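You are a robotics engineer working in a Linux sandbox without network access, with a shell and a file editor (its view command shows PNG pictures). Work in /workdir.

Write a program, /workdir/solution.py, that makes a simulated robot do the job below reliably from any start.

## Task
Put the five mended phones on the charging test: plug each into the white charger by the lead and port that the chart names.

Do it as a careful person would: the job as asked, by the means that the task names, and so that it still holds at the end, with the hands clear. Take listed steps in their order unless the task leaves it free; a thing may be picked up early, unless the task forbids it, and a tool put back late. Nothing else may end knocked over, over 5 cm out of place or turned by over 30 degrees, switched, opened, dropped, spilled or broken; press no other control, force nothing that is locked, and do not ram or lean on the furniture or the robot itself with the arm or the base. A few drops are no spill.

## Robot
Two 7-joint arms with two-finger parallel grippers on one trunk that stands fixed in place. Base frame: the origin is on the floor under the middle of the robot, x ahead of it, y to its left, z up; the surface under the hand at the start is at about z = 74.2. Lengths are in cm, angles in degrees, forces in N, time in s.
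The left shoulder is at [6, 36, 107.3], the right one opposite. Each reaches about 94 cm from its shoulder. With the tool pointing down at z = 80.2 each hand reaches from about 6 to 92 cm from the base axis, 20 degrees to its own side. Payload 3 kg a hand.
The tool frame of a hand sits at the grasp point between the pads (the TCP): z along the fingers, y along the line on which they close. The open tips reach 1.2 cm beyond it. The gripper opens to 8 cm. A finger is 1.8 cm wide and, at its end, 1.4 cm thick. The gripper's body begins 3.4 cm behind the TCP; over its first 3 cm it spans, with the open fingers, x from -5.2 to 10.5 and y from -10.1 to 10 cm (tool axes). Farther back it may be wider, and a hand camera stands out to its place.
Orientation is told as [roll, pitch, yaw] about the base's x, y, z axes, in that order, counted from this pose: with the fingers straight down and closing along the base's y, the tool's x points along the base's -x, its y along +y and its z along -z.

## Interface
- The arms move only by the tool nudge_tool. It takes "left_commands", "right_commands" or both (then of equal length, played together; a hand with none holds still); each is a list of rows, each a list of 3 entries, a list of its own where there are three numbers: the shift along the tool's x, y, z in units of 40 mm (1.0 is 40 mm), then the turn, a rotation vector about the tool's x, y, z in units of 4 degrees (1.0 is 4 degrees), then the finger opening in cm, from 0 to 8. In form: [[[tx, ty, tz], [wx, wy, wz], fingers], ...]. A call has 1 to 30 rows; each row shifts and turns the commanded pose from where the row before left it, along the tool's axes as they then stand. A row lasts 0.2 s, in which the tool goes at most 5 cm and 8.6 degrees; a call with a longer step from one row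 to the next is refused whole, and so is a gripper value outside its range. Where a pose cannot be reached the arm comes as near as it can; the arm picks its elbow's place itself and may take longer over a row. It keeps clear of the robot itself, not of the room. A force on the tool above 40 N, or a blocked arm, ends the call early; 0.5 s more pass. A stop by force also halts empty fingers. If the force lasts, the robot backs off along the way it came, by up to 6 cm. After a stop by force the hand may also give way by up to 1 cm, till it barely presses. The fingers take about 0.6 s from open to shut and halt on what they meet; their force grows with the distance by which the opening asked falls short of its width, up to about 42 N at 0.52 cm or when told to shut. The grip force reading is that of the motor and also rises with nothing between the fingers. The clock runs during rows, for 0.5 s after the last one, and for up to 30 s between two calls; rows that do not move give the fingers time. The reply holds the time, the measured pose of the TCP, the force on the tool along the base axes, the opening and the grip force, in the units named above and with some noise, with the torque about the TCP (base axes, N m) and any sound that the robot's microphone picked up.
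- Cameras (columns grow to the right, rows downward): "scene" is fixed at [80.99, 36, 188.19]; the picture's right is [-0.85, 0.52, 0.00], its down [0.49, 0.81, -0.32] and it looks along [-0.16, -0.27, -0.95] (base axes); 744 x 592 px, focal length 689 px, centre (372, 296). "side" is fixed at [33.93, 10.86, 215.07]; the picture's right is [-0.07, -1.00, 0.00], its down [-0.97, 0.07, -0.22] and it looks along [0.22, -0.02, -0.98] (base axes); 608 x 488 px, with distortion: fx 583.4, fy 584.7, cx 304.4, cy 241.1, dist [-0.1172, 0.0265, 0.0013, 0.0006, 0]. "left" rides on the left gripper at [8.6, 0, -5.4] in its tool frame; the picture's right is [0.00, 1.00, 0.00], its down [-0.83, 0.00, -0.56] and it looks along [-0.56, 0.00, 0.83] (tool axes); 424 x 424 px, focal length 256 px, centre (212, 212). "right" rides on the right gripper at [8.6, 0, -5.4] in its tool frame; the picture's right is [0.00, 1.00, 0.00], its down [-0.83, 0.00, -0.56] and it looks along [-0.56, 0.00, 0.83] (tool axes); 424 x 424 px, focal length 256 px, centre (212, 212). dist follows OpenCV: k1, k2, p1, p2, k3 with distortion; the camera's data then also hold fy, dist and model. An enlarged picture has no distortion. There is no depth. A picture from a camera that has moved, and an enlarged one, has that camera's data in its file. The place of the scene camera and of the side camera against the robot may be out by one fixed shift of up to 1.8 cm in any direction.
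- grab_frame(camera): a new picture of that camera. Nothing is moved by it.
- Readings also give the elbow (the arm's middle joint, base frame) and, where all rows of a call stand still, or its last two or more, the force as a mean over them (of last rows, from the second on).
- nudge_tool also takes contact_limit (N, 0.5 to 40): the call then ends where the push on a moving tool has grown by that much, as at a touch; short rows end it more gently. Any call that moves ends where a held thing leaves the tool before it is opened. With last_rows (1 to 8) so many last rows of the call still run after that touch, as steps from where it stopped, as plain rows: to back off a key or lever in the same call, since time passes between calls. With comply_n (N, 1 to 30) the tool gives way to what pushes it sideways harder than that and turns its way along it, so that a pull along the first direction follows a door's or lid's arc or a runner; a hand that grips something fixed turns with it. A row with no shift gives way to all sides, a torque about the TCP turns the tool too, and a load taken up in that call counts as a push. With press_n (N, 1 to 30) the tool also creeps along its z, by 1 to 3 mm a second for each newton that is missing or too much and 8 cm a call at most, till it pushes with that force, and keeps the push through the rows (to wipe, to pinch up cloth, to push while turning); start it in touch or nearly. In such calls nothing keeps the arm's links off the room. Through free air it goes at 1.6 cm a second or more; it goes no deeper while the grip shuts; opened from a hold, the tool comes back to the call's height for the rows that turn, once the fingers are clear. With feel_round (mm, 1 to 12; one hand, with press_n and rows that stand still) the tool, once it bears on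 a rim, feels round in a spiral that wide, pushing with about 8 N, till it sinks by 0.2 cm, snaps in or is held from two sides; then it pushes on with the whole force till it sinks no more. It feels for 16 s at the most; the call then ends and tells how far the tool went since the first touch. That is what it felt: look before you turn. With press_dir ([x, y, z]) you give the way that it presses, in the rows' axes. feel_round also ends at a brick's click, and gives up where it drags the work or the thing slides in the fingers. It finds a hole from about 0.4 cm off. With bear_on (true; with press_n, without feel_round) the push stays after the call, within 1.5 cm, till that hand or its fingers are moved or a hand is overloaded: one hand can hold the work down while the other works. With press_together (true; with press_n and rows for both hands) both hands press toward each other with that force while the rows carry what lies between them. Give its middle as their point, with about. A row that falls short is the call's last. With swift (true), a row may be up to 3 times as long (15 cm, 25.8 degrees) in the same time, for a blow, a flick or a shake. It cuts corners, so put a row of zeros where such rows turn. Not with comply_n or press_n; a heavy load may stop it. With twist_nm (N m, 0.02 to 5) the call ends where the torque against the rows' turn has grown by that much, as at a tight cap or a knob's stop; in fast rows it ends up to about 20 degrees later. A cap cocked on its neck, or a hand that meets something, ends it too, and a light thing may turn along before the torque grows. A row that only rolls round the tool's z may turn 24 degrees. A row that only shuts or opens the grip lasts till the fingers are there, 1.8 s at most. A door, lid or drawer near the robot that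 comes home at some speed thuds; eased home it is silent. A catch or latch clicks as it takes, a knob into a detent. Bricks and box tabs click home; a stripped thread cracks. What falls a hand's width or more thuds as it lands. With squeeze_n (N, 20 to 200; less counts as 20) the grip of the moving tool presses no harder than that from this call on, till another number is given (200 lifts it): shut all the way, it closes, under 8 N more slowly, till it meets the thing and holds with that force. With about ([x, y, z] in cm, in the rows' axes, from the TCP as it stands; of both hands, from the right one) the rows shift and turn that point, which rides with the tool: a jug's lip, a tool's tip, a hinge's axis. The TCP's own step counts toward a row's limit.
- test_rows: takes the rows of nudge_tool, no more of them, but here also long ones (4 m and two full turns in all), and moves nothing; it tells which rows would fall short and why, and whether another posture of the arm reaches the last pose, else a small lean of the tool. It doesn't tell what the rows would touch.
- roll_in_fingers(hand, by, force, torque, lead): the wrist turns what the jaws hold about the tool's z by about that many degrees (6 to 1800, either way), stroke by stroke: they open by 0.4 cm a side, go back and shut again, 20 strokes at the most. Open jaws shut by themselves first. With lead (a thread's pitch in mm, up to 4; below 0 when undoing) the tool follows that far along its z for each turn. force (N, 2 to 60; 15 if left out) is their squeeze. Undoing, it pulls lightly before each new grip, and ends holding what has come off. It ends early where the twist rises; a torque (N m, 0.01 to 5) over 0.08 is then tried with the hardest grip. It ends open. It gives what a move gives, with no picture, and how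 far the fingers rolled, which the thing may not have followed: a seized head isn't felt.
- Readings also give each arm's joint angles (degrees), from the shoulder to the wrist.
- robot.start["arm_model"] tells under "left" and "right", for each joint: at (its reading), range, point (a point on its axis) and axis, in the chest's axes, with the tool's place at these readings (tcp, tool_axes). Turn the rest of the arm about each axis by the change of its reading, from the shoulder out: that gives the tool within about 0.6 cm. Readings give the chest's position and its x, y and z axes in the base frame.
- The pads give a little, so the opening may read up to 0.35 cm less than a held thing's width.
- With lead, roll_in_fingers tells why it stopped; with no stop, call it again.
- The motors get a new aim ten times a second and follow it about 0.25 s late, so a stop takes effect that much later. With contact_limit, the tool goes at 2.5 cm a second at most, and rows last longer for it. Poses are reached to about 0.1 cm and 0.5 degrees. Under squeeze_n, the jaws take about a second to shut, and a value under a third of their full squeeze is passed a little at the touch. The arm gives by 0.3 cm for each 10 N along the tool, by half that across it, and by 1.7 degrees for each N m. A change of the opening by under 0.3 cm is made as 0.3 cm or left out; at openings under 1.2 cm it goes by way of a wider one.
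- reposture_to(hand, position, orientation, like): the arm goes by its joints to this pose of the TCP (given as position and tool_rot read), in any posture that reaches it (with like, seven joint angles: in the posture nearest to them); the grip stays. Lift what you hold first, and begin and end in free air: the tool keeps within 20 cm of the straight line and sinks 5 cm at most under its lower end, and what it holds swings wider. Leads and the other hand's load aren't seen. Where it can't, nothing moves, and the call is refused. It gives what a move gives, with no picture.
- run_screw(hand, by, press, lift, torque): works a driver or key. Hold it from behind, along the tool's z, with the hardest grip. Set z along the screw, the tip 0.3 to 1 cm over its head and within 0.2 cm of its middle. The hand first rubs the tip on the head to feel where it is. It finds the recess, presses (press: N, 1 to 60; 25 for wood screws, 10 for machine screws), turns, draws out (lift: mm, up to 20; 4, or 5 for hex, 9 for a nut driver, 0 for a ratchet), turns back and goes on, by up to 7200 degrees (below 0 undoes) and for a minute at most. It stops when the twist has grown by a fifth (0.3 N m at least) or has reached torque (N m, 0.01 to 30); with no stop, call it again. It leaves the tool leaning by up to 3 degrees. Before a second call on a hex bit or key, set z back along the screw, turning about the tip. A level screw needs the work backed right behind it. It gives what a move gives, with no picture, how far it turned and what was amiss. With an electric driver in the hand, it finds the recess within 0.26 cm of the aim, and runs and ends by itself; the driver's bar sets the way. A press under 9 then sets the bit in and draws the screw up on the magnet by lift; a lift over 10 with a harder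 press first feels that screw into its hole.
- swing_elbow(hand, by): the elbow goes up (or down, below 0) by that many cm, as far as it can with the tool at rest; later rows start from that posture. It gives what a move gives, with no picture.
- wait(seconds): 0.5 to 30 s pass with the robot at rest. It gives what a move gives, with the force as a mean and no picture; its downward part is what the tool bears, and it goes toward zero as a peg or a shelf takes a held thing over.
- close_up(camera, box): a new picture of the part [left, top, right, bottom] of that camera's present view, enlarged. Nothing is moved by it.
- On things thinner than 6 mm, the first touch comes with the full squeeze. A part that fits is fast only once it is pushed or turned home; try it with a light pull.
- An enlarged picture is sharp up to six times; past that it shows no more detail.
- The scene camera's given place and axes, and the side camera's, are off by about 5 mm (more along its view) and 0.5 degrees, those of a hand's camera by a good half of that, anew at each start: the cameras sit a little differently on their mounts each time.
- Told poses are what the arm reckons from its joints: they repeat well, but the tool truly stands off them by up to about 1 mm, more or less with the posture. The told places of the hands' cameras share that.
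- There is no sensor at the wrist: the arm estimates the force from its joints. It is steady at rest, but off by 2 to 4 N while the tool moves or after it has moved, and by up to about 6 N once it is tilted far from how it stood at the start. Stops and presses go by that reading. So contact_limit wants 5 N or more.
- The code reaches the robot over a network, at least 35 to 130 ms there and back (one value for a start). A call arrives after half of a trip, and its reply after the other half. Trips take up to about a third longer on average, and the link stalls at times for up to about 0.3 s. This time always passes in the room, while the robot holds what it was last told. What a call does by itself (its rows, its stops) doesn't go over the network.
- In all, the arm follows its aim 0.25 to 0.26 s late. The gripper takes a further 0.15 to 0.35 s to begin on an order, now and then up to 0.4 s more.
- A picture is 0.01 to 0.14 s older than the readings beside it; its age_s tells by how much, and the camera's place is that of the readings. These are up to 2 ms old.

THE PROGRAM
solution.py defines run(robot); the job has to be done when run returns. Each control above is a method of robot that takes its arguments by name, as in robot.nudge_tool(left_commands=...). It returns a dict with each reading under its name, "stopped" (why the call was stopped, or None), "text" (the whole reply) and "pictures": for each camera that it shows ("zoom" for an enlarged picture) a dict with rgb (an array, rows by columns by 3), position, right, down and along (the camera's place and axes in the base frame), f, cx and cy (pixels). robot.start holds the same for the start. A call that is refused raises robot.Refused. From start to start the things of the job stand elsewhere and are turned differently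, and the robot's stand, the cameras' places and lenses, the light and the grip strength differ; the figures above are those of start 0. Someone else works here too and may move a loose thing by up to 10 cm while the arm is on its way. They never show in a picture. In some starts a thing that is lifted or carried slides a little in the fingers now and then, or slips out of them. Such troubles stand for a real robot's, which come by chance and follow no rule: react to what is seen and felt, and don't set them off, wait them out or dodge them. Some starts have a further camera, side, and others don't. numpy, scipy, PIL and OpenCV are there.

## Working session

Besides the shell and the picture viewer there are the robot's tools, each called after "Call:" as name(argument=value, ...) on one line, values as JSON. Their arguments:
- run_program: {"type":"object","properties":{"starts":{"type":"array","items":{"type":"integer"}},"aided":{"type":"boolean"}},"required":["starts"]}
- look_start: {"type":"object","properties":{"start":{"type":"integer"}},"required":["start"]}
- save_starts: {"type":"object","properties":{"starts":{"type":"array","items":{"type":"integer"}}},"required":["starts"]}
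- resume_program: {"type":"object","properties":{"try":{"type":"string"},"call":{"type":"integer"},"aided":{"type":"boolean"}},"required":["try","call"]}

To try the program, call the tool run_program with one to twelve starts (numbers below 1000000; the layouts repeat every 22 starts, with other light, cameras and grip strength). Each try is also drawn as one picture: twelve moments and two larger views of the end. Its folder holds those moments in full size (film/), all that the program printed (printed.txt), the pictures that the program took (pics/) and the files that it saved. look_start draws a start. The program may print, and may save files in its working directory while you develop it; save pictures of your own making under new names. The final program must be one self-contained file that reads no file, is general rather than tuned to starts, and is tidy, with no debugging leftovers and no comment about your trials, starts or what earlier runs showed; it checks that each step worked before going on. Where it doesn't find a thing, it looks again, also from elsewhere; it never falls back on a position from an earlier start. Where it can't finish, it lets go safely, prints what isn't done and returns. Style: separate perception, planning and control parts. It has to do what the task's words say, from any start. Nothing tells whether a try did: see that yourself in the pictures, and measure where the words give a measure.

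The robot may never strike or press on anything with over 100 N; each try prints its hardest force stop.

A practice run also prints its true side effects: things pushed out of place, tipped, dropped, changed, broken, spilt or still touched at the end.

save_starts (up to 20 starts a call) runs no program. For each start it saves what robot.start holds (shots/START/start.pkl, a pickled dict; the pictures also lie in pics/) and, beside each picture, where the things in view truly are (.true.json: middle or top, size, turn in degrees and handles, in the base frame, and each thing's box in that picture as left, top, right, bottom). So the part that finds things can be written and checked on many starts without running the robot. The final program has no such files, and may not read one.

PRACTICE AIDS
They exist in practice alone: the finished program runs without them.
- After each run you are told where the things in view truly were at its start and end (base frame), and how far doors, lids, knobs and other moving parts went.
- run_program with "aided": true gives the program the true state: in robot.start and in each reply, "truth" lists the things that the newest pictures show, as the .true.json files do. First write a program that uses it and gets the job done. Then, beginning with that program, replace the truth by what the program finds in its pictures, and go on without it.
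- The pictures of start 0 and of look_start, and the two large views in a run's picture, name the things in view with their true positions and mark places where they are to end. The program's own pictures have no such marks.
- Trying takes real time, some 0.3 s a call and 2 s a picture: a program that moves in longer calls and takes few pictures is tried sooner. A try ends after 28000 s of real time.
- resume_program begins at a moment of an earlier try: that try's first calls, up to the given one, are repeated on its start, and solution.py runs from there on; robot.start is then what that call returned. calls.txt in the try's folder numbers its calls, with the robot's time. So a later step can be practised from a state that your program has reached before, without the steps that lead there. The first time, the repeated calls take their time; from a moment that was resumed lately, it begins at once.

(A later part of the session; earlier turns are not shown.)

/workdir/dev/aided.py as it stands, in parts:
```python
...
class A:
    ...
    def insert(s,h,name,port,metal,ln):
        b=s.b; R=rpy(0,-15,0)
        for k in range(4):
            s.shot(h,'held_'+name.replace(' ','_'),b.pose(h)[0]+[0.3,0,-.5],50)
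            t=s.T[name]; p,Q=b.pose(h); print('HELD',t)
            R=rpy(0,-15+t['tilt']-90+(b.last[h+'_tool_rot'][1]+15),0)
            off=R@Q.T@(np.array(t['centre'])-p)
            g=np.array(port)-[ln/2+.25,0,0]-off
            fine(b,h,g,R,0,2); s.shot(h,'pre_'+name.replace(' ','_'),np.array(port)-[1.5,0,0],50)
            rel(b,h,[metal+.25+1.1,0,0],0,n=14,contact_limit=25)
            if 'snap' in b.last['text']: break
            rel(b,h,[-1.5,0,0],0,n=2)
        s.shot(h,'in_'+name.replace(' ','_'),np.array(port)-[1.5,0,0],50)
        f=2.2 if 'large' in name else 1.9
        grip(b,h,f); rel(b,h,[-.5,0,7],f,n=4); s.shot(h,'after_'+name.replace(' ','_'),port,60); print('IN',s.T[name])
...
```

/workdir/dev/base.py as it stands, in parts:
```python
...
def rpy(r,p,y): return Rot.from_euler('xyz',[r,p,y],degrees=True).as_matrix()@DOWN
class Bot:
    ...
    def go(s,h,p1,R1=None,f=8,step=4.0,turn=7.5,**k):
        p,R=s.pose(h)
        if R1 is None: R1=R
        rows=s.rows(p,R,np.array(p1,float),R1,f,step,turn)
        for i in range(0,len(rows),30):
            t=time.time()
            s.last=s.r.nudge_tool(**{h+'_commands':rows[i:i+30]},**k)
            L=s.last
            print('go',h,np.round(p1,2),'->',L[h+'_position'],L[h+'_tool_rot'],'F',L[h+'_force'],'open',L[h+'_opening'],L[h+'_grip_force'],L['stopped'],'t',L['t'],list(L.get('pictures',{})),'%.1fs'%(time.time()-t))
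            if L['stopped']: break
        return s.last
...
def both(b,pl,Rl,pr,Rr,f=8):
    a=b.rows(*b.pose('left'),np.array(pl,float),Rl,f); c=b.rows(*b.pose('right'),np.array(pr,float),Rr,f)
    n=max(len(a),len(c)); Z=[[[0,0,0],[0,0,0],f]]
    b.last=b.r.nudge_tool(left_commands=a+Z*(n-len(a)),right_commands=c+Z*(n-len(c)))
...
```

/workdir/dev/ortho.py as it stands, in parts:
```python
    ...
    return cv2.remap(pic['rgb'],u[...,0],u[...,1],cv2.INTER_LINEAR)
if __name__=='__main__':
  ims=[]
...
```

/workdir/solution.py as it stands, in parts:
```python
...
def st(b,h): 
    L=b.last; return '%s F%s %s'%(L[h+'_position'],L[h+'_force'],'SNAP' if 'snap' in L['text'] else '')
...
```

View /workdir/v/t.png

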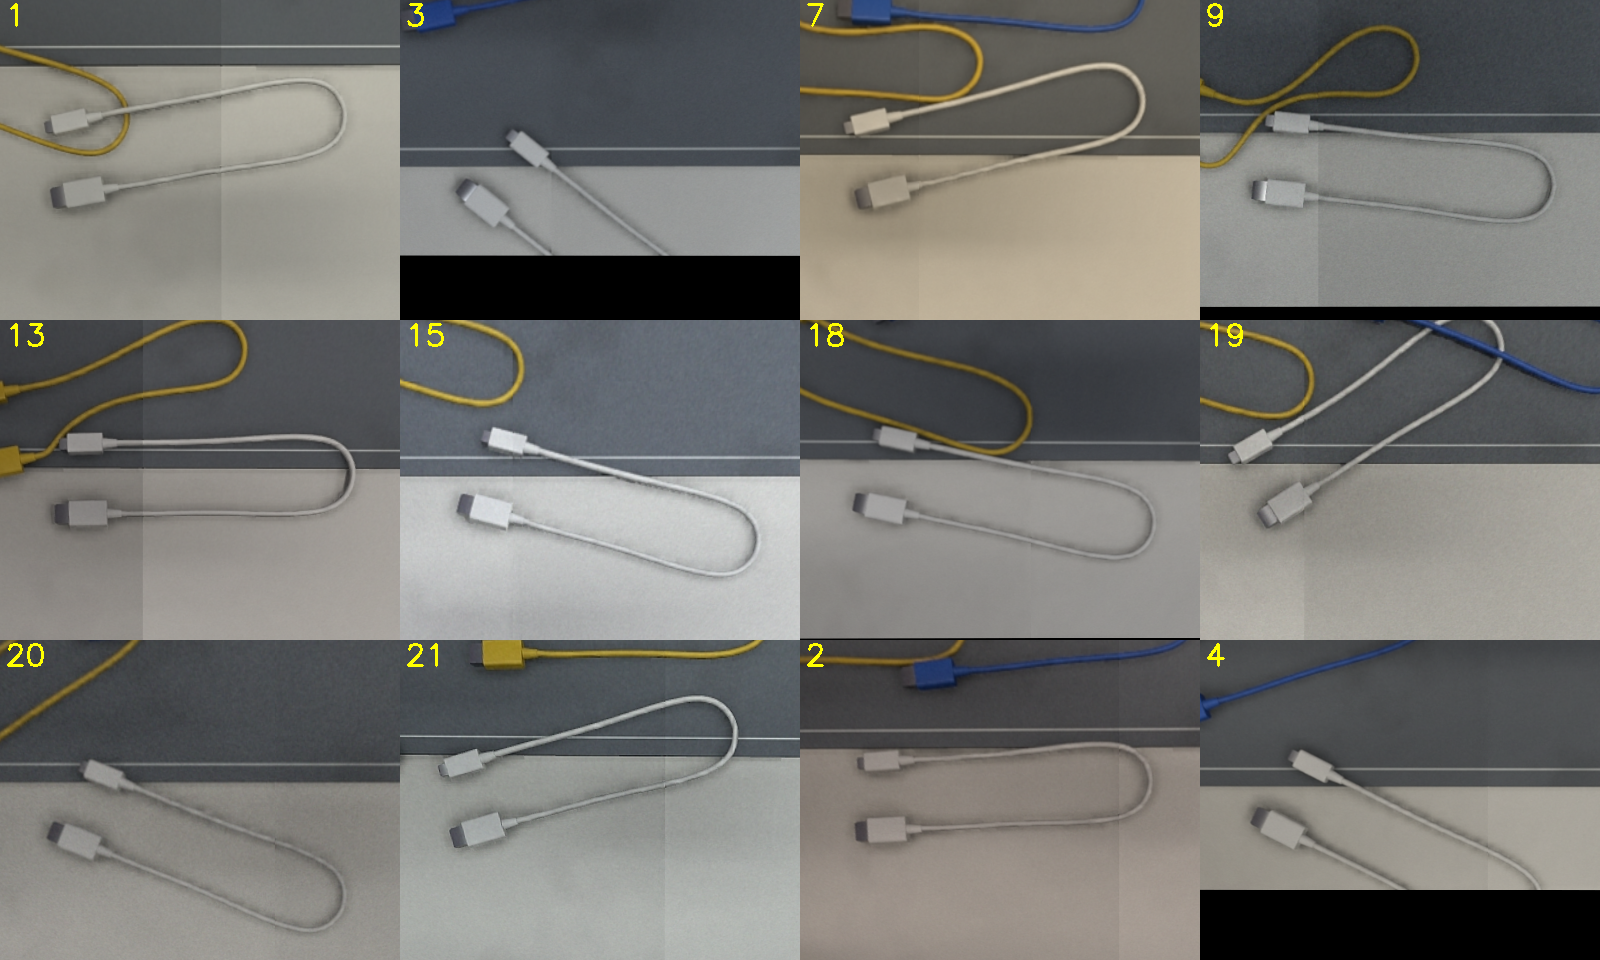

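```bash
cd /workdir
ls runs/003_start0 runs/004_start0 runs/009_start0 | grep png | tr '\n' ' '; python - <<'E'
import cv2,numpy as np
a=cv2.imread('runs/009_start0/fleft5.5.png'); b=cv2.imread('runs/009_start0/fright2.4.png'); print(a.shape,b.shape)
cv2.imwrite('v/t.png',np.hstack([cv2.resize(a,(800,800))[::-1,::-1],cv2.resize(b,(800,800))[::-1,::-1]]))
E
```

```text
a0.png a1.png a2.png a2z.png a2zz.png a3.png a3z.png a4.png a4z.png a5z.png a6.png film.png s0.png s1.png b0.png b1.png b1w.png b2.png c0.png c1.png c2.png c3.png c4.png d0.png d1.png d2.png d3.png e0.png e1.png e2.png e3.png e4.png e5.png film.png a1.png a2.png a3.png a3z.png a4.png a4z.png film.png fleft2.4.png fleft5.5.png fright2.4.png fright5.5.png s0.png (424, 424, 3) (424, 424, 3)
```

View /workdir/v/t.png

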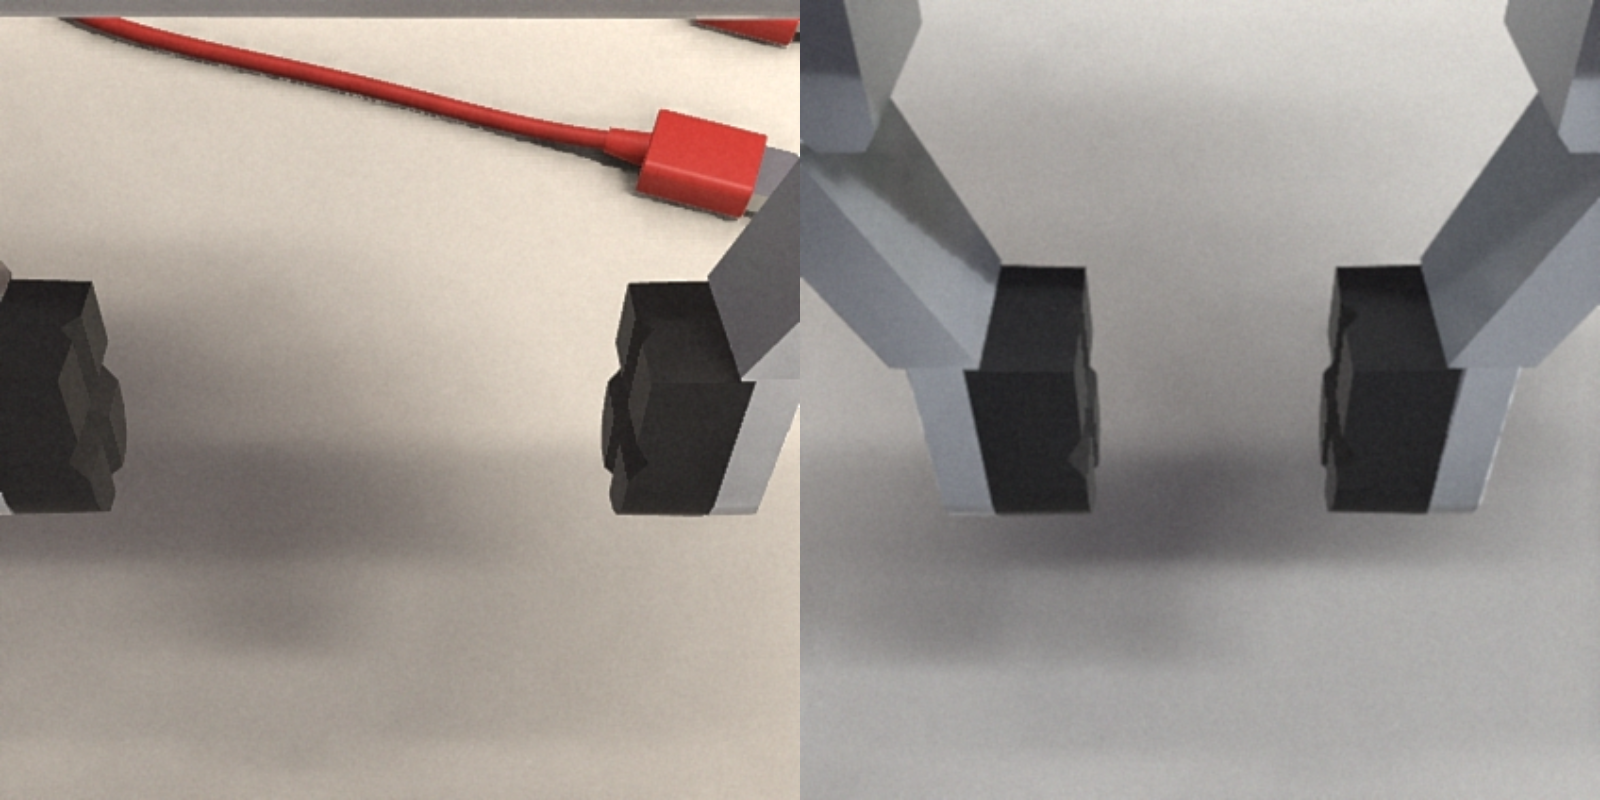

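```bash
cd /workdir && cat dev/base.py > solution.py; cat >> solution.py <<'E'
import io,contextlib
def Q(f,*a,**k):
    with contextlib.redirect_stdout(io.StringIO()): return f(*a,**k)
def raw(b,cam,name,k,box=None):
    r=b.r.grab_frame(camera=cam); full=r['pictures'][cam]; tiles=[]
    if box is not None: tiles=[b.r.close_up(camera=cam,box=box)['pictures']['zoom']]
    else:
        e=[round(424*i/k) for i in range(k+1)]
        for j in range(k):
            for i in range(k):
                s=142 if k==3 else 424//k; x,y=min(e[i],424-s),min(e[j],424-s)
                tiles.append(b.r.close_up(camera=cam,box=[x,y,x+s,y+s])['pictures']['zoom'])
    pickle.dump(dict(full=full,tiles=tiles,state={k:v for k,v in b.last.items() if k!='pictures'},truth=r.get('truth'),hand=cam),open(name+'.pkl','wb'))
def run(robot):
    b=Bot(robot)
    both(b,[36,30,100],rpy(0,10,0),[36,-30,100],rpy(0,10,0),2.4); 
    for f in (2.4,4.5):
        b.last=robot.nudge_tool(left_commands=[[[0,0,0],[0,0,0],f]]*3,right_commands=[[[0,0,0],[0,0,0],f]]*3)
        for h in('left','right'): raw(b,h,f'fing_{h}_{f}',1,[112,224,312,424])
    Q(b.go,'right',[35,-36,105],rpy(0,0,0))
    Q(b.go,'left',[52,6,112],rpy(0,-5,0)); raw(b,'left','station',2)
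    Q(b.go,'left',[60,6,96],rpy(0,0,0)); raw(b,'left','charger',2)
    Q(b.go,'left',[66,6,104],rpy(0,-35,0)); raw(b,'left','chart',2)
    Q(b.go,'left',[53,8,112],rpy(0,22,0),0); raw(b,'left','survey',3)
    print(b.last['left_position'],b.last['left_joint angles'])
E
```

```text
(no output)
```

Call:
run_program(starts=[23,25,27,30,34,39,41,42], aided=true)

```text
start 23: the program ran to its end; ended at 19 s after 41 calls; force stops 0; side effects: none; picture: runs/017_start23/film.png
truly, at the start (base frame, cm): green lead middle [79.9, 29.8, 74.4]; large green plug middle [78.0, 19.5, 74.6], turned -178.0 degrees; oval green plug middle [82.4, 19.6, 74.5], turned -178.0 degrees; red lead middle [66.5, 28.6, 74.4]; large red plug middle [62.8, 18.7, 74.6], turned 172.0 degrees; small red plug middle [67.2, 18.2, 74.5], turned 172.0 degrees; yellow lead middle [57.4, -3.5, 74.3]; large yellow plug middle [58.5, 7.0, 74.5], turned -18.0 degrees; oval yellow plug middle [62.7, 5.6, 74.5], turned -18.0 degrees; white lead middle [55.1, -16.8, 74.3]; large white plug middle [51.1, -7.2, 74.4], turned 10.0 degrees; small white plug middle [55.5, -6.5, 74.4], turned 11.0 degrees; blue lead middle [70.9, -19.0, 74.4]; large blue plug middle [68.2, -8.9, 74.6], turned 3.0 degrees; oval blue plug middle [72.6, -8.7, 74.5], turned 3.0 degrees; main board middle [67.5, -44.3, 75.6], turned -90.0 degrees
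truly, at the end (base frame, cm): green lead middle [79.9, 29.8, 74.4]; large green plug middle [78.0, 19.5, 74.6], turned -178.0 degrees; oval green plug middle [82.4, 19.6, 74.5], turned -178.0 degrees; red lead middle [66.5, 28.6, 74.4]; large red plug middle [62.8, 18.7, 74.6], turned 172.0 degrees; small red plug middle [67.2, 18.2, 74.5], turned 172.0 degrees; yellow lead middle [57.4, -3.5, 74.3]; large yellow plug middle [58.5, 7.0, 74.5], turned -18.0 degrees; oval yellow plug middle [62.7, 5.6, 74.5], turned -18.0 degrees; white lead middle [55.1, -16.8, 74.3]; large white plug middle [51.1, -7.2, 74.4], turned 10.0 degrees; small white plug middle [55.5, -6.5, 74.4], turned 11.0 degrees; blue lead middle [70.9, -19.0, 74.4]; large blue plug middle [68.2, -8.9, 74.6], turned 3.0 degrees; oval blue plug middle [72.6, -8.7, 74.5], turned 3.0 degrees; main board middle [67.5, -44.3, 75.6], turned -90.0 degrees
[53.04, 8.12, 111.83] [18.5, 10.7, 9.2, 95.8, 8.3, 92.8, 26.6]

start 25: the program ran to its end; ended at 16 s after 41 calls; force stops 0; side effects: none; picture: runs/017_start25/film.png
truly, at the start (base frame, cm): green lead middle [66.4, 29.1, 74.4]; large green plug middle [60.3, 20.6, 74.6], turned 157.0 degrees; oval green plug middle [64.3, 18.9, 74.5], turned 157.0 degrees; red lead middle [36.1, 12.8, 74.2]; large red plug middle [37.7, 2.5, 74.4], turned -159.0 degrees; small red plug middle [41.8, 4.1, 74.3], turned -159.0 degrees; yellow lead middle [51.6, 4.3, 74.4]; large yellow plug middle [52.8, 14.7, 74.6], turned -19.0 degrees; oval yellow plug middle [56.9, 13.3, 74.5], turned -19.0 degrees; white lead middle [37.4, -20.8, 74.2]; large white plug middle [42.0, -11.5, 74.4], turned -39.0 degrees; small white plug middle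 [45.4, -14.3, 74.5], turned -38.0 degrees; blue lead middle [57.8, -17.7, 74.4]; large blue plug middle [53.5, -8.1, 74.6], turned 12.0 degrees; oval blue plug middle [57.8, -7.2, 74.5], turned 12.0 degrees; mended phone middle [72.5, 14.2, 80.0], turned -90.0 degrees
truly, at the end (base frame, cm): green lead middle [66.4, 29.1, 74.4]; large green plug middle [60.3, 20.6, 74.6], turned 157.0 degrees; oval green plug middle [64.3, 18.9, 74.5], turned 157.0 degrees; red lead middle [36.1, 12.8, 74.2]; large red plug middle [37.7, 2.5, 74.4], turned -159.0 degrees; small red plug middle [41.8, 4.1, 74.3], turned -159.0 degrees; yellow lead middle [51.6, 4.3, 74.4]; large yellow plug middle [52.8, 14.7, 74.6], turned -19.0 degrees; oval yellow plug middle [56.9, 13.3, 74.5], turned -19.0 degrees; white lead middle [37.4, -20.8, 74.2]; large white plug middle [42.0, -11.5, 74.4], turned -39.0 degrees; small white plug middle [45.4, -14.3, 74.5], turned -38.0 degrees; blue lead middle [57.8, -17.7, 74.4]; large blue plug middle [53.5, -8.1, 74.6], turned 12.0 degrees; oval blue plug middle [57.8, -7.2, 74.5], turned 12.0 degrees; main board middle [52.5, -44.3, 75.6], turned -90.0 degrees
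[52.91, 7.9, 111.93] [13.7, 11.0, 14.7, 95.6, 7.8, 93.2, 27.5]

start 27: the program ran to its end; ended at 15 s after 41 calls; force stops 0; side effects: none; picture: runs/017_start27/film.png
truly, at the start (base frame, cm): green lead middle [71.4, 36.0, 74.4]; large green plug middle [74.8, 26.1, 74.6], turned -148.0 degrees; oval green plug middle [78.7, 28.4, 74.5], turned -147.0 degrees; red lead middle [63.1, 37.3, 74.4]; large red plug middle [61.5, 26.6, 74.6], turned 175.0 degrees; small red plug middle [65.3, 27.6, 74.5], turned -177.0 degrees; yellow lead middle [62.4, 10.0, 74.4]; large yellow plug middle [66.0, 19.8, 74.6], turned -32.0 degrees; oval yellow plug middle [69.7, 17.4, 74.5], turned -32.0 degrees; white lead middle [65.4, -5.4, 74.4]; large white plug middle [63.8, 4.6, 74.6], turned 1.0 degrees; small white plug middle [68.0, 4.8, 74.5], turned 3.0 degrees; blue lead middle [71.6, -16.0, 74.4]; large blue plug middle [68.5, -6.0, 74.6], turned 5.0 degrees; oval blue plug middle [72.9, -5.7, 74.5], turned 5.0 degrees; main board middle [67.5, -34.3, 75.6], turned -90.0 degrees
truly, at the end (base frame, cm): green lead middle [71.4, 36.0, 74.4]; large green plug middle [74.8, 26.1, 74.6], turned -148.0 degrees; oval green plug middle [78.7, 28.4, 74.5], turned -147.0 degrees; red lead middle [63.1, 37.3, 74.4]; large red plug middle [61.5, 26.6, 74.6], turned 175.0 degrees; small red plug middle [65.3, 27.6, 74.5], turned -177.0 degrees; yellow lead middle [62.4, 10.0, 74.4]; large yellow plug middle [66.0, 19.8, 74.6], turned -32.0 degrees; oval yellow plug middle [69.7, 17.4, 74.5], turned -32.0 degrees; white lead middle [65.4, -5.4, 74.4]; large white plug middle [63.8, 4.6, 74.6], turned 1.0 degrees; small white plug middle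 [68.0, 4.8, 74.5], turned 3.0 degrees; blue lead middle [71.6, -16.0, 74.4]; large blue plug middle [68.5, -6.0, 74.6], turned 5.0 degrees; oval blue plug middle [72.9, -5.7, 74.5], turned 5.0 degrees; main board middle [67.5, -34.3, 75.6], turned -90.0 degrees
[52.96, 8.03, 111.89] [12.0, 10.9, 16.6, 95.8, 7.2, 92.8, 27.6]

start 30: the program ran to its end; ended at 20 s after 41 calls; force stops 0; side effects: none; picture: runs/017_start30/film.png
truly, at the start (base frame, cm): green lead middle [75.0, 41.0, 74.4]; large green plug middle [70.0, 31.8, 74.6], turned 164.0 degrees; oval green plug middle [74.2, 30.6, 74.5], turned 164.0 degrees; red lead middle [52.7, 38.5, 74.3]; large red plug middle [51.5, 28.1, 74.4], turned -174.0 degrees; small red plug middle [55.9, 28.6, 74.5], turned -174.0 degrees; yellow lead middle [59.9, 4.9, 74.5]; large yellow plug middle [58.8, 11.9, 74.6], turned 16.0 degrees; oval yellow plug middle [63.0, 13.1, 74.5], turned 16.0 degrees; white lead middle [61.2, -9.3, 74.4]; large white plug middle [53.9, -1.8, 74.6], turned 31.0 degrees; small white plug middle [57.7, 0.5, 74.5], turned 32.0 degrees; blue lead middle [59.7, -14.1, 74.6]; large blue plug middle [63.9, -4.5, 74.6], turned -37.0 degrees; oval blue plug middle [68.0, -7.5, 74.6], turned -39.0 degrees; mended phone middle [82.5, 29.2, 80.0], turned -90.0 degrees
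truly, at the end (base frame, cm): green lead middle [75.0, 41.0, 74.4]; large green plug middle [70.0, 31.8, 74.6], turned 164.0 degrees; oval green plug middle [74.2, 30.6, 74.5], turned 164.0 degrees; red lead middle [52.7, 38.5, 74.3]; large red plug middle [51.5, 28.1, 74.4], turned -174.0 degrees; small red plug middle [55.9, 28.6, 74.5], turned -174.0 degrees; yellow lead middle [59.9, 4.9, 74.5]; large yellow plug middle [58.8, 11.9, 74.6], turned 16.0 degrees; oval yellow plug middle [63.0, 13.1, 74.5], turned 16.0 degrees; white lead middle [61.2, -9.3, 74.4]; large white plug middle [53.9, -1.8, 74.6], turned 31.0 degrees; small white plug middle [57.7, 0.5, 74.5], turned 32.0 degrees; blue lead middle [59.7, -14.1, 74.6]; large blue plug middle [63.9, -4.5, 74.6], turned -37.0 degrees; oval blue plug middle [68.0, -7.5, 74.6], turned -39.0 degrees; keypad middle [62.0, -38.3, 75.6], turned -90.0 degrees
[53.04, 7.98, 112.09] [11.1, 11.0, 17.4, 95.5, 7.4, 93.0, 27.7]

start 34: the program ran to its end; ended at 17 s after 41 calls; force stops 0; side effects: none; picture: runs/017_start34/film.png
truly, at the start (base frame, cm): green lead middle [68.6, 28.9, 74.4]; large green plug middle [67.8, 18.5, 74.6], turned -172.0 degrees; oval green plug middle [72.2, 19.1, 74.5], turned -172.0 degrees; red lead middle [43.3, 12.2, 74.2]; large red plug middle [41.6, 1.8, 74.4], turned -177.0 degrees; small red plug middle [46.0, 2.1, 74.3], turned -177.0 degrees; yellow lead middle [57.4, 2.9, 74.4]; large yellow plug middle [58.0, 13.4, 74.6], turned -16.0 degrees; oval yellow plug middle [62.3, 12.1, 74.5], turned -16.0 degrees; white lead middle [60.1, -30.3, 74.4]; large white plug middle [53.7, -22.0, 74.6], turned 26.0 degrees; small white plug middle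 [57.7, -20.2, 74.5], turned 26.0 degrees; blue lead middle [67.9, -27.9, 74.4]; large blue plug middle [64.2, -18.1, 74.6], turned 8.0 degrees; oval blue plug middle [68.6, -17.5, 74.5], turned 8.0 degrees; mended phone middle [77.5, 14.2, 80.0], turned -90.0 degrees
truly, at the end (base frame, cm): green lead middle [68.6, 28.9, 74.4]; large green plug middle [67.8, 18.5, 74.6], turned -172.0 degrees; oval green plug middle [72.2, 19.1, 74.5], turned -172.0 degrees; red lead middle [43.3, 12.2, 74.2]; large red plug middle [41.6, 1.8, 74.4], turned -177.0 degrees; small red plug middle [46.0, 2.1, 74.3], turned -177.0 degrees; yellow lead middle [57.4, 2.9, 74.4]; large yellow plug middle [58.0, 13.4, 74.6], turned -16.0 degrees; oval yellow plug middle [62.3, 12.1, 74.5], turned -16.0 degrees; white lead middle [60.1, -30.3, 74.4]; large white plug middle [53.7, -22.0, 74.6], turned 26.0 degrees; small white plug middle [57.7, -20.2, 74.5], turned 26.0 degrees; blue lead middle [67.9, -27.9, 74.4]; large blue plug middle [64.2, -18.1, 74.6], turned 8.0 degrees; oval blue plug middle [68.6, -17.5, 74.5], turned 8.0 degrees; main board middle [57.5, -44.3, 75.6], turned -90.0 degrees
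[52.97, 7.96, 112.04] [13.3, 11.0, 15.1, 95.4, 7.7, 93.3, 27.6]

start 39: the program ran to its end; ended at 17 s after 41 calls; force stops 0; side effects: none; picture: runs/017_start39/film.png
truly, at the start (base frame, cm): green lead middle [66.0, 38.5, 74.5]; large green plug middle [68.4, 28.3, 74.6], turned -154.0 degrees; oval green plug middle [72.3, 30.2, 74.5], turned -154.0 degrees; red lead middle [63.4, 37.7, 74.6]; large red plug middle [57.0, 29.3, 74.4], turned 155.0 degrees; small red plug middle [61.0, 27.6, 74.6], turned 153.0 degrees; yellow lead middle [68.6, 4.4, 74.4]; large yellow plug middle [64.5, 14.1, 74.6], turned 11.0 degrees; oval yellow plug middle [68.9, 14.9, 74.5], turned 11.0 degrees; white lead middle [64.1, -14.5, 74.5]; large white plug middle [63.4, -3.8, 74.6], turned -8.0 degrees; small white plug middle [67.5, -4.9, 74.6], turned -8.0 degrees; blue lead middle [66.4, -8.3, 74.5]; large blue plug middle [65.4, 2.1, 74.6], turned -7.0 degrees; oval blue plug middle [69.7, 1.5, 74.6], turned -6.0 degrees; main board middle [67.5, -29.3, 75.6], turned -90.0 degrees
truly, at the end (base frame, cm): green lead middle [66.0, 38.5, 74.5]; large green plug middle [68.4, 28.3, 74.6], turned -154.0 degrees; oval green plug middle [72.3, 30.2, 74.5], turned -154.0 degrees; red lead middle [63.4, 37.7, 74.6]; large red plug middle [57.0, 29.3, 74.4], turned 155.0 degrees; small red plug middle [61.0, 27.6, 74.6], turned 153.0 degrees; yellow lead middle [68.6, 4.4, 74.4]; large yellow plug middle [64.5, 14.1, 74.6], turned 11.0 degrees; oval yellow plug middle [68.9, 14.9, 74.5], turned 11.0 degrees; white lead middle [64.1, -14.5, 74.5]; large white plug middle [63.4, -3.8, 74.6], turned -8.0 degrees; small white plug middle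 [67.5, -4.9, 74.6], turned -8.0 degrees; blue lead middle [66.4, -8.3, 74.5]; large blue plug middle [65.4, 2.1, 74.6], turned -7.0 degrees; oval blue plug middle [69.7, 1.5, 74.6], turned -6.0 degrees; keypad middle [67.0, -38.3, 75.6], turned -90.0 degrees
[53.0, 7.96, 112.02] [12.4, 11.2, 16.1, 95.2, 7.4, 93.5, 27.9]

start 41: the program ran to its end; ended at 17 s after 41 calls; force stops 0; side effects: none; picture: runs/017_start41/film.png
truly, at the start (base frame, cm): green lead middle [74.2, 28.2, 74.4]; large green plug middle [67.1, 20.5, 74.6], turned 150.0 degrees; oval green plug middle [71.0, 18.3, 74.5], turned 150.0 degrees; red lead middle [62.8, 22.4, 74.4]; large red plug middle [58.4, 12.9, 74.6], turned 168.0 degrees; small red plug middle [62.7, 12.0, 74.5], turned 168.0 degrees; yellow lead middle [60.4, -9.5, 74.4]; large yellow plug middle [60.8, 1.0, 74.6], turned -14.0 degrees; oval yellow plug middle [65.1, -0.1, 74.5], turned -14.0 degrees; white lead middle [58.6, -22.0, 74.4]; large white plug middle [51.4, -14.5, 74.4], turned 32.0 degrees; small white plug middle [54.9, -12.4, 74.5], turned 30.0 degrees; blue lead middle [62.5, -29.7, 74.5]; large blue plug middle [64.2, -19.5, 74.6], turned -21.0 degrees; oval blue plug middle [68.3, -20.8, 74.5], turned -22.0 degrees; mended phone middle [82.5, -16.2, 80.0], turned -90.0 degrees
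truly, at the end (base frame, cm): green lead middle [74.2, 28.2, 74.4]; large green plug middle [67.1, 20.5, 74.6], turned 150.0 degrees; oval green plug middle [71.0, 18.3, 74.5], turned 150.0 degrees; red lead middle [62.8, 22.4, 74.4]; large red plug middle [58.4, 12.9, 74.6], turned 168.0 degrees; small red plug middle [62.7, 12.0, 74.5], turned 168.0 degrees; yellow lead middle [60.4, -9.5, 74.4]; large yellow plug middle [60.8, 1.0, 74.6], turned -14.0 degrees; oval yellow plug middle [65.1, -0.1, 74.5], turned -14.0 degrees; white lead middle [58.6, -22.0, 74.4]; large white plug middle [51.4, -14.5, 74.4], turned 32.0 degrees; small white plug middle [54.9, -12.4, 74.5], turned 30.0 degrees; blue lead middle [62.5, -29.7, 74.5]; large blue plug middle [64.2, -19.5, 74.6], turned -21.0 degrees; oval blue plug middle [68.3, -20.8, 74.5], turned -22.0 degrees; main board middle [62.5, -44.3, 75.6], turned -90.0 degrees
[52.97, 7.92, 112.03] [13.6, 10.9, 15.0, 95.5, 7.5, 93.0, 28.1]

start 42: the program ran to its end; ended at 16 s after 41 calls; force stops 0; side effects: none; picture: runs/017_start42/film.png
truly, at the start (base frame, cm): green lead middle [67.2, 35.8, 74.4]; large green plug middle [63.5, 26.0, 74.6], turned 171.0 degrees; oval green plug middle [67.8, 25.4, 74.5], turned 171.0 degrees; red lead middle [42.4, 21.3, 74.2]; large red plug middle [47.1, 12.0, 74.4], turned -141.0 degrees; small red plug middle [50.5, 14.8, 74.3], turned -141.0 degrees; yellow lead middle [61.8, -2.2, 74.4]; large yellow plug middle [54.1, 4.9, 74.6], turned 35.0 degrees; oval yellow plug middle [57.7, 7.4, 74.5], turned 35.0 degrees; white lead middle [48.8, -14.2, 74.2]; large white plug middle [50.5, -3.9, 74.4], turned -22.0 degrees; small white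 plug middle [54.5, -5.5, 74.6], turned -22.0 degrees; blue lead middle [67.3, -15.2, 74.4]; large blue plug middle [63.8, -5.4, 74.6], turned 5.0 degrees; oval blue plug middle [68.5, -4.7, 74.5], turned 6.0 degrees; mended phone middle [82.5, 24.2, 80.0], turned -90.0 degrees
truly, at the end (base frame, cm): green lead middle [67.2, 35.8, 74.4]; large green plug middle [63.5, 26.0, 74.6], turned 171.0 degrees; oval green plug middle [67.8, 25.4, 74.5], turned 171.0 degrees; red lead middle [42.4, 21.3, 74.2]; large red plug middle [47.1, 12.0, 74.4], turned -141.0 degrees; small red plug middle [50.5, 14.8, 74.3], turned -141.0 degrees; yellow lead middle [61.8, -2.2, 74.4]; large yellow plug middle [54.1, 4.9, 74.6], turned 35.0 degrees; oval yellow plug middle [57.7, 7.4, 74.5], turned 35.0 degrees; white lead middle [48.8, -14.2, 74.2]; large white plug middle [50.5, -3.9, 74.4], turned -22.0 degrees; small white plug middle [54.5, -5.5, 74.6], turned -22.0 degrees; blue lead middle [67.3, -15.2, 74.4]; large blue plug middle [63.8, -5.4, 74.6], turned 5.0 degrees; oval blue plug middle [68.5, -4.7, 74.5], turned 6.0 degrees; main board middle [62.5, -34.3, 75.6], turned -90.0 degrees
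[52.98, 7.97, 112.08] [12.1, 10.8, 16.4, 95.7, 7.3, 92.8, 27.7]
```

```bash
mkdir -p /workdir/src && cd /workdir && cat > src/a_head.py <<'E'
"""Plug the five mended phones into the test charger as the chart says.

The program reads the chart, puts the large plug of every lead into its port of the
charger and then the other plug into its phone, and checks all ten at the end.  A plug
that the hand cannot get at is first laid somewhere better.

Lengths are in cm, angles in degrees, and places are in the base frame.
"""
import re
from dataclasses import dataclass

import cv2
import numpy as np
from scipy import ndimage, optimize
from scipy.spatial import cKDTree
from scipy.spatial.transform import Rotation

HANDS = ("left", "right")
LEADS = 5

# Sizes of the equipment.
MAT_Z = 74.2
MAT_THICKNESS = 0.2
CORD_THICKNESS = 0.35
CORD_LENGTH = 30.0
PHONE_TOP = MAT_Z + 6.3
PHONE_PORT_Z = MAT_Z + 5.85
CHARGER_TOP = MAT_Z + 4.1
CHARGER_PORT_Z = MAT_Z + 2.12
PHONE_PORTS = ((0.74, 0.30), (0.92, 0.34))
CHARGER_PORTS = ((1.26, 0.52),)


@dataclass(frozen=True)
class PlugKind:
    """The moulded body of a plug and the metal that stands out of it."""
    name: str
    length: float
    width: float
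    height: float
    metal: float


LARGE = PlugKind("large", 2.4, 1.6, 0.8, 0.9)
SMALL = PlugKind("small", 2.1, 1.2, 0.7, 0.65)
KINDS = (LARGE, SMALL)


class Trouble(Exception):
    """A step did not work out."""


def heading_vector(heading):
    """The level unit vector, or vectors, with that heading."""
    angle = np.radians(heading)
    return np.stack([np.cos(angle), np.sin(angle)], axis=-1)


def heading_of(vector):
    return float(np.degrees(np.arctan2(vector[1], vector[0])))


def wrap(angle):
    return (angle + 180.0) % 360.0 - 180.0


def lift(xy, z):
    """Points of the plane, put at a height."""
    xy = np.asarray(xy, float)[..., :2]
    return np.concatenate([xy, np.broadcast_to(z, xy.shape[:-1])[..., None]], axis=-1)


def tool_axes(pitch, yaw, roll=0.0):
    """The tool's x, y and z, as columns, for an orientation as the robot tells it."""
    turn = Rotation.from_euler("xyz", [roll, pitch, yaw], degrees=True)
    return turn.as_matrix() @ np.diag([-1.0, 1.0, -1.0])


def grid(*ranges):
    """All combinations of the given values, one to a row."""
    return np.stack(np.meshgrid(*ranges, indexing="ij"), axis=-1).reshape(-1, len(ranges))


def span(half, step):
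    count = int(round(half / step))
    return np.arange(-count, count + 1) * step


def climb(score, start, stages):
    """Search ever finer grids round the best point; a stage lists (half, step) per axis."""
    best, value = np.asarray(start, float), -np.inf
    for stage in stages:
        trials = best + grid(*(span(half, step) for half, step in stage))
        values = score(trials)
        best, value = trials[np.argmax(values)], float(np.max(values))
    return best, value


E
cat > src/b_view.py <<'E'
# ======================================================================== perception

def sample(image, pixels):
    """The image's values at (column, row) pairs."""
    flat = np.asarray(pixels, np.float32).reshape(-1, 2)
    padded = np.pad(flat, ((0, -len(flat) % 512), (0, 0))).reshape(-1, 512, 2)
    values = cv2.remap(image, padded, None, cv2.INTER_LINEAR, borderMode=cv2.BORDER_REPLICATE)
    values = values.reshape((-1,) + image.shape[2:])[:len(flat)]
    return values.reshape(np.shape(pixels)[:-1] + image.shape[2:])


def blur(image, sigma):
    return cv2.GaussianBlur(image, (0, 0), sigma)


def disc(diameter):
    size = int(round(diameter)) | 1
    return cv2.getStructuringElement(cv2.MORPH_ELLIPSE, (size, size))


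def blobs(mask, least):
    """The (column, row) pairs of each connected part with at least that many pixels."""
    count, labels, stats, _ = cv2.connectedComponentsWithStats(mask.astype(np.uint8))
    found = []
    for label in range(1, count):
        left, top, width, height, area = stats[label]
        if area >= least:
            rows, columns = np.nonzero(labels[top:top + height, left:left + width] == label)
            found.append(np.column_stack([columns + left, rows + top]))
    return found


def chroma(rgb):
    """Colour as a complex number: its angle is the hue and its size the saturation."""
    red, green, blue = np.moveaxis(np.asarray(rgb), -1, 0)
    return (red - (green + blue) / 2 + 0.866j * (green - blue)) / (np.max(rgb, axis=-1) + 0.06)


def log_grey(rgb):
    return np.log(np.mean(rgb, axis=-1) + 0.04).astype(np.float32)


def white_of(rgb):
    """The colour cast of a picture, from its bright and nearly grey parts."""
    pixels = rgb[::3, ::3].reshape(-1, 3)
    pixels = pixels[(np.abs(chroma(pixels)) < 0.3) & (pixels.max(axis=1) < 0.98)]
    pixels = pixels[pixels.sum(axis=1) >= np.percentile(pixels.sum(axis=1), 80)]
    return np.median(pixels / pixels.mean(axis=1, keepdims=True), axis=0)


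@dataclass
class View:
    """A picture with its camera; the rows of axes are right, down and along."""
    rgb: np.ndarray
    position: np.ndarray
    axes: np.ndarray
    focal: float
    centre: np.ndarray

    @classmethod
    def of(cls, picture):
        return cls(np.asarray(picture["rgb"], np.float32) / 255,
                   np.array(picture["position"], float),
                   np.array([picture[key] for key in ("right", "down", "along")], float),
                   float(picture["f"]), np.array([picture["cx"], picture["cy"]]) - 0.5)

    @classmethod
    def joined(cls, whole, tiles):
        """One sharp view from enlarged parts, each brought to the exposure of the whole."""
        zoom = tiles[0].focal / whole.focal
        size = np.round(np.array(whole.rgb.shape[1::-1]) * zoom).astype(int)
        rgb = cv2.resize(whole.rgb, tuple(size), interpolation=cv2.INTER_CUBIC)
        centre = (whole.centre + 0.5) * zoom - 0.5
        for tile in tiles:
            left, top = np.maximum(np.round(centre - tile.centre).astype(int), 0)
            part = rgb[top:top + tile.rgb.shape[0], left:left + tile.rgb.shape[1]]
            fine = tile.rgb[:part.shape[0], :part.shape[1]]
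            ratio = (part[::4, ::4] + 0.01) / (fine[::4, ::4] + 0.01)
            part[:] = fine * np.median(ratio.reshape(-1, 3), axis=0)
        return cls(np.clip(rgb, 0, None), whole.position, whole.axes, tiles[0].focal, centre)

    def pixels(self, points):
        local = (np.asarray(points, float) - self.position) @ self.axes.T
        return self.centre + self.focal * local[..., :2] / np.maximum(local[..., 2:], 0.1)

    def rays(self, pixels):
        return lift((np.asarray(pixels, float) - self.centre) / self.focal, 1.0) @ self.axes

    def shows(self, points):
        pixels = self.pixels(points)
        return np.all((pixels >= 0) & (pixels < self.rgb.shape[1::-1]), axis=-1)

    def at_height(self, points, z):
        """Where the lines of sight through those points meet another height."""
        rays = np.asarray(points, float) - self.position
        return self.position + rays * (z - self.position[2]) / rays[..., 2:]


class Plan:
    """A view redrawn from straight above for one height: rows run along x, columns along y."""

    def __init__(self, view, z, low, high, scale):
        self.view, self.z, self.low, self.scale = view, z, np.asarray(low, float), scale
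        xs, ys = (np.arange(a, b, 1 / scale) for a, b in zip(low, high))
        self.xy = grid(xs, ys).reshape(len(xs), len(ys), 2)
        points = lift(self.xy, z)
        self.seen = view.shows(points)
        self.rgb = sample(view.rgb, view.pixels(points))

    def pixels(self, xy):
        return ((np.asarray(xy)[..., :2] - self.low) * self.scale)[..., ::-1]

    def places(self, pixels):
        return np.asarray(pixels)[..., ::-1] / self.scale + self.low

    def read(self, image, xy):
        return sample(image, self.pixels(xy))


E
cat > dev/lib.py <<'E'
import glob,pickle,sys,time
exec(''.join(open(f).read() for f in sorted(glob.glob('/workdir/src/[a-z]_*.py'))))
def load(path):
    d=pickle.load(open(path,'rb'))
    whole=View.of(d['full']); tiles=[View.of(t) for t in d['tiles']]
    v=View.joined(whole,tiles) if len(tiles)>1 else tiles[0]
    d['whole']=whole; d['T']={t['name']:t for t in d['truth'] or []}
    return v,d
S17=[23,25,27,30,34,39,41,42]
def bgr(rgb,flip=True):
    a=np.clip(rgb*255,0,255).astype(np.uint8)
    if a.ndim==2: a=np.dstack([a]*3)
    a=a[...,::-1]
    return np.ascontiguousarray(a[::-1,::-1] if flip else a)
def sheet(ims,cols,w,path='/workdir/v/t.png'):
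    ims=[cv2.resize(i,(w,int(w*i.shape[0]/i.shape[1])),interpolation=cv2.INTER_AREA) for i in ims]
    h=max(i.shape[0] for i in ims); ims=[np.pad(i,((0,h-i.shape[0]),(0,0),(0,0))) for i in ims]
    ims+=[ims[0]*0]*(-len(ims)%cols)
    cv2.imwrite(path,np.vstack([np.hstack(ims[i:i+cols]) for i in range(0,len(ims),cols)]))
E
cd dev && python - <<'E'
from lib import *
ims=[]
for s in (23,25,39):
    for n in('station','charger','chart','survey'):
        v,d=load(f'/workdir/runs/017_start{s}/{n}.pkl'); ims.append(bgr(v.rgb/white_of(v.rgb)))
sheet(ims,4,480)
E
```

```text
(no output)
```

View /workdir/v/t.png

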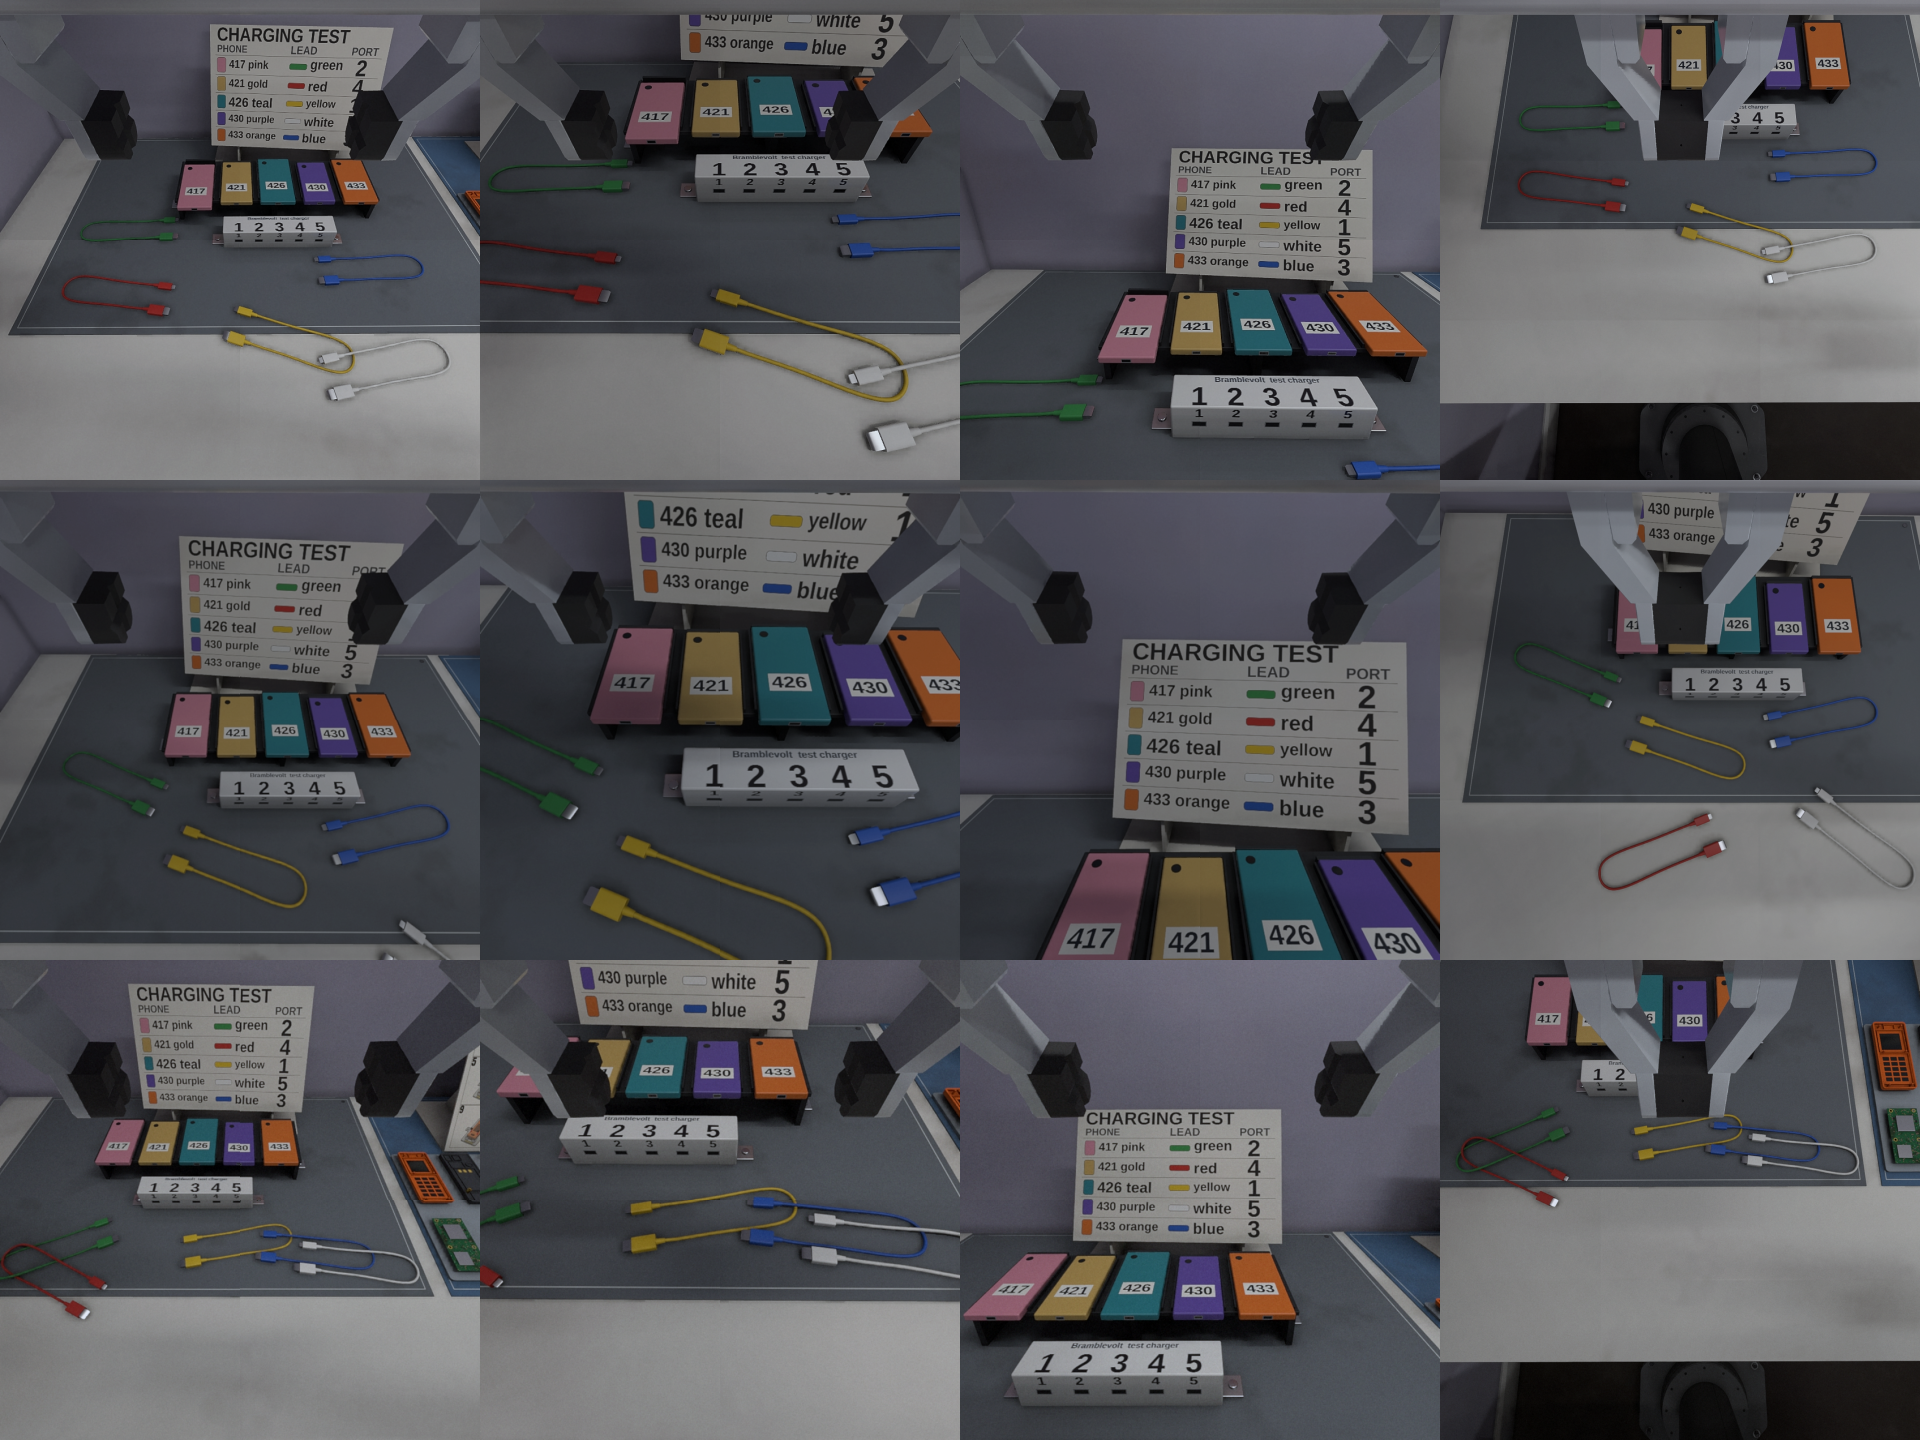

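```bash
cd /workdir/dev && cat > fing.py <<'E'
from lib import *
# corner of each pad (outer top corner of the near face), tip row and far top row, found by hand-made edge fits in the picture
res=[]
for s in S17:
  for h in HANDS:
    for f in (2.4,4.5):
        v,d=load(f'/workdir/runs/017_start{s}/fing_{h}_{f}.pkl'); st=d['state']
        r,p,y=st[h+'_tool_rot']; R=tool_axes(p,y,r); P=np.array(st[h+'_position'])
        tv=View(v.rgb,(v.position-P)@R,v.axes@R,v.focal,v.centre)
        res.append((s,h,st[h+'_opening'],tv))
        if f==2.4 and h=='left': print(s,h,st[h+'_opening'],tv.position.round(2),tv.axes[2].round(3),round(v.focal,1),v.centre)
def edges(o,a=.88,t=.85,z0=-.9,z1=1.15):
    E=[]
    for sg in(-1,1):
        yi,yo=sg*(o/2+.25),sg*(o/2+t)
        E+=[((a,yo,z0+.1),(a,yo,z1-.2)),((a,yi,z1),(a,yo,z1)),((-a,yi,z0),(-a,yo-sg*.15,z0))]
    return np.array(E)
if __name__=='__main__':
  ims=[]
  for s,h,o,tv in res[:8]:
    im=bgr(tv.rgb**.7,False)
    for e in tv.pixels(edges(o)): cv2.line(im,tuple(e[0].round().astype(int)),tuple(e[1].round().astype(int)),(0,255,0),1)
    ims.append(im[::-1,::-1])
  sheet(ims,4,424)
E
python fing.py
```

```text
23 left 2.38 [ 8.67  0.05 -5.46] [-0.561  0.001  0.828] 543.4 [211.5 -25.9]
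25 left 2.38 [ 8.64  0.06 -5.45] [-0.562  0.001  0.827] 543.4 [211.5 -25.9]
27 left 2.38 [ 8.68  0.08 -5.43] [-0.561 -0.     0.827] 543.4 [211.5 -25.9]
30 left 2.37 [ 8.61  0.08 -5.46] [-0.563 -0.     0.826] 543.4 [211.5 -25.9]
34 left 2.43 [ 8.66  0.03 -5.43] [-0.563  0.001  0.826] 543.4 [211.5 -25.9]
39 left 2.37 [ 8.59  0.04 -5.48] [-0.562  0.001  0.827] 543.4 [211.5 -25.9]
41 left 2.38 [ 8.68  0.04 -5.45] [-0.562 -0.001  0.827] 543.4 [211.5 -25.9]
42 left 2.38 [ 8.59 -0.09 -5.48] [-0.56  -0.001  0.828] 543.4 [211.5 -25.9]
```

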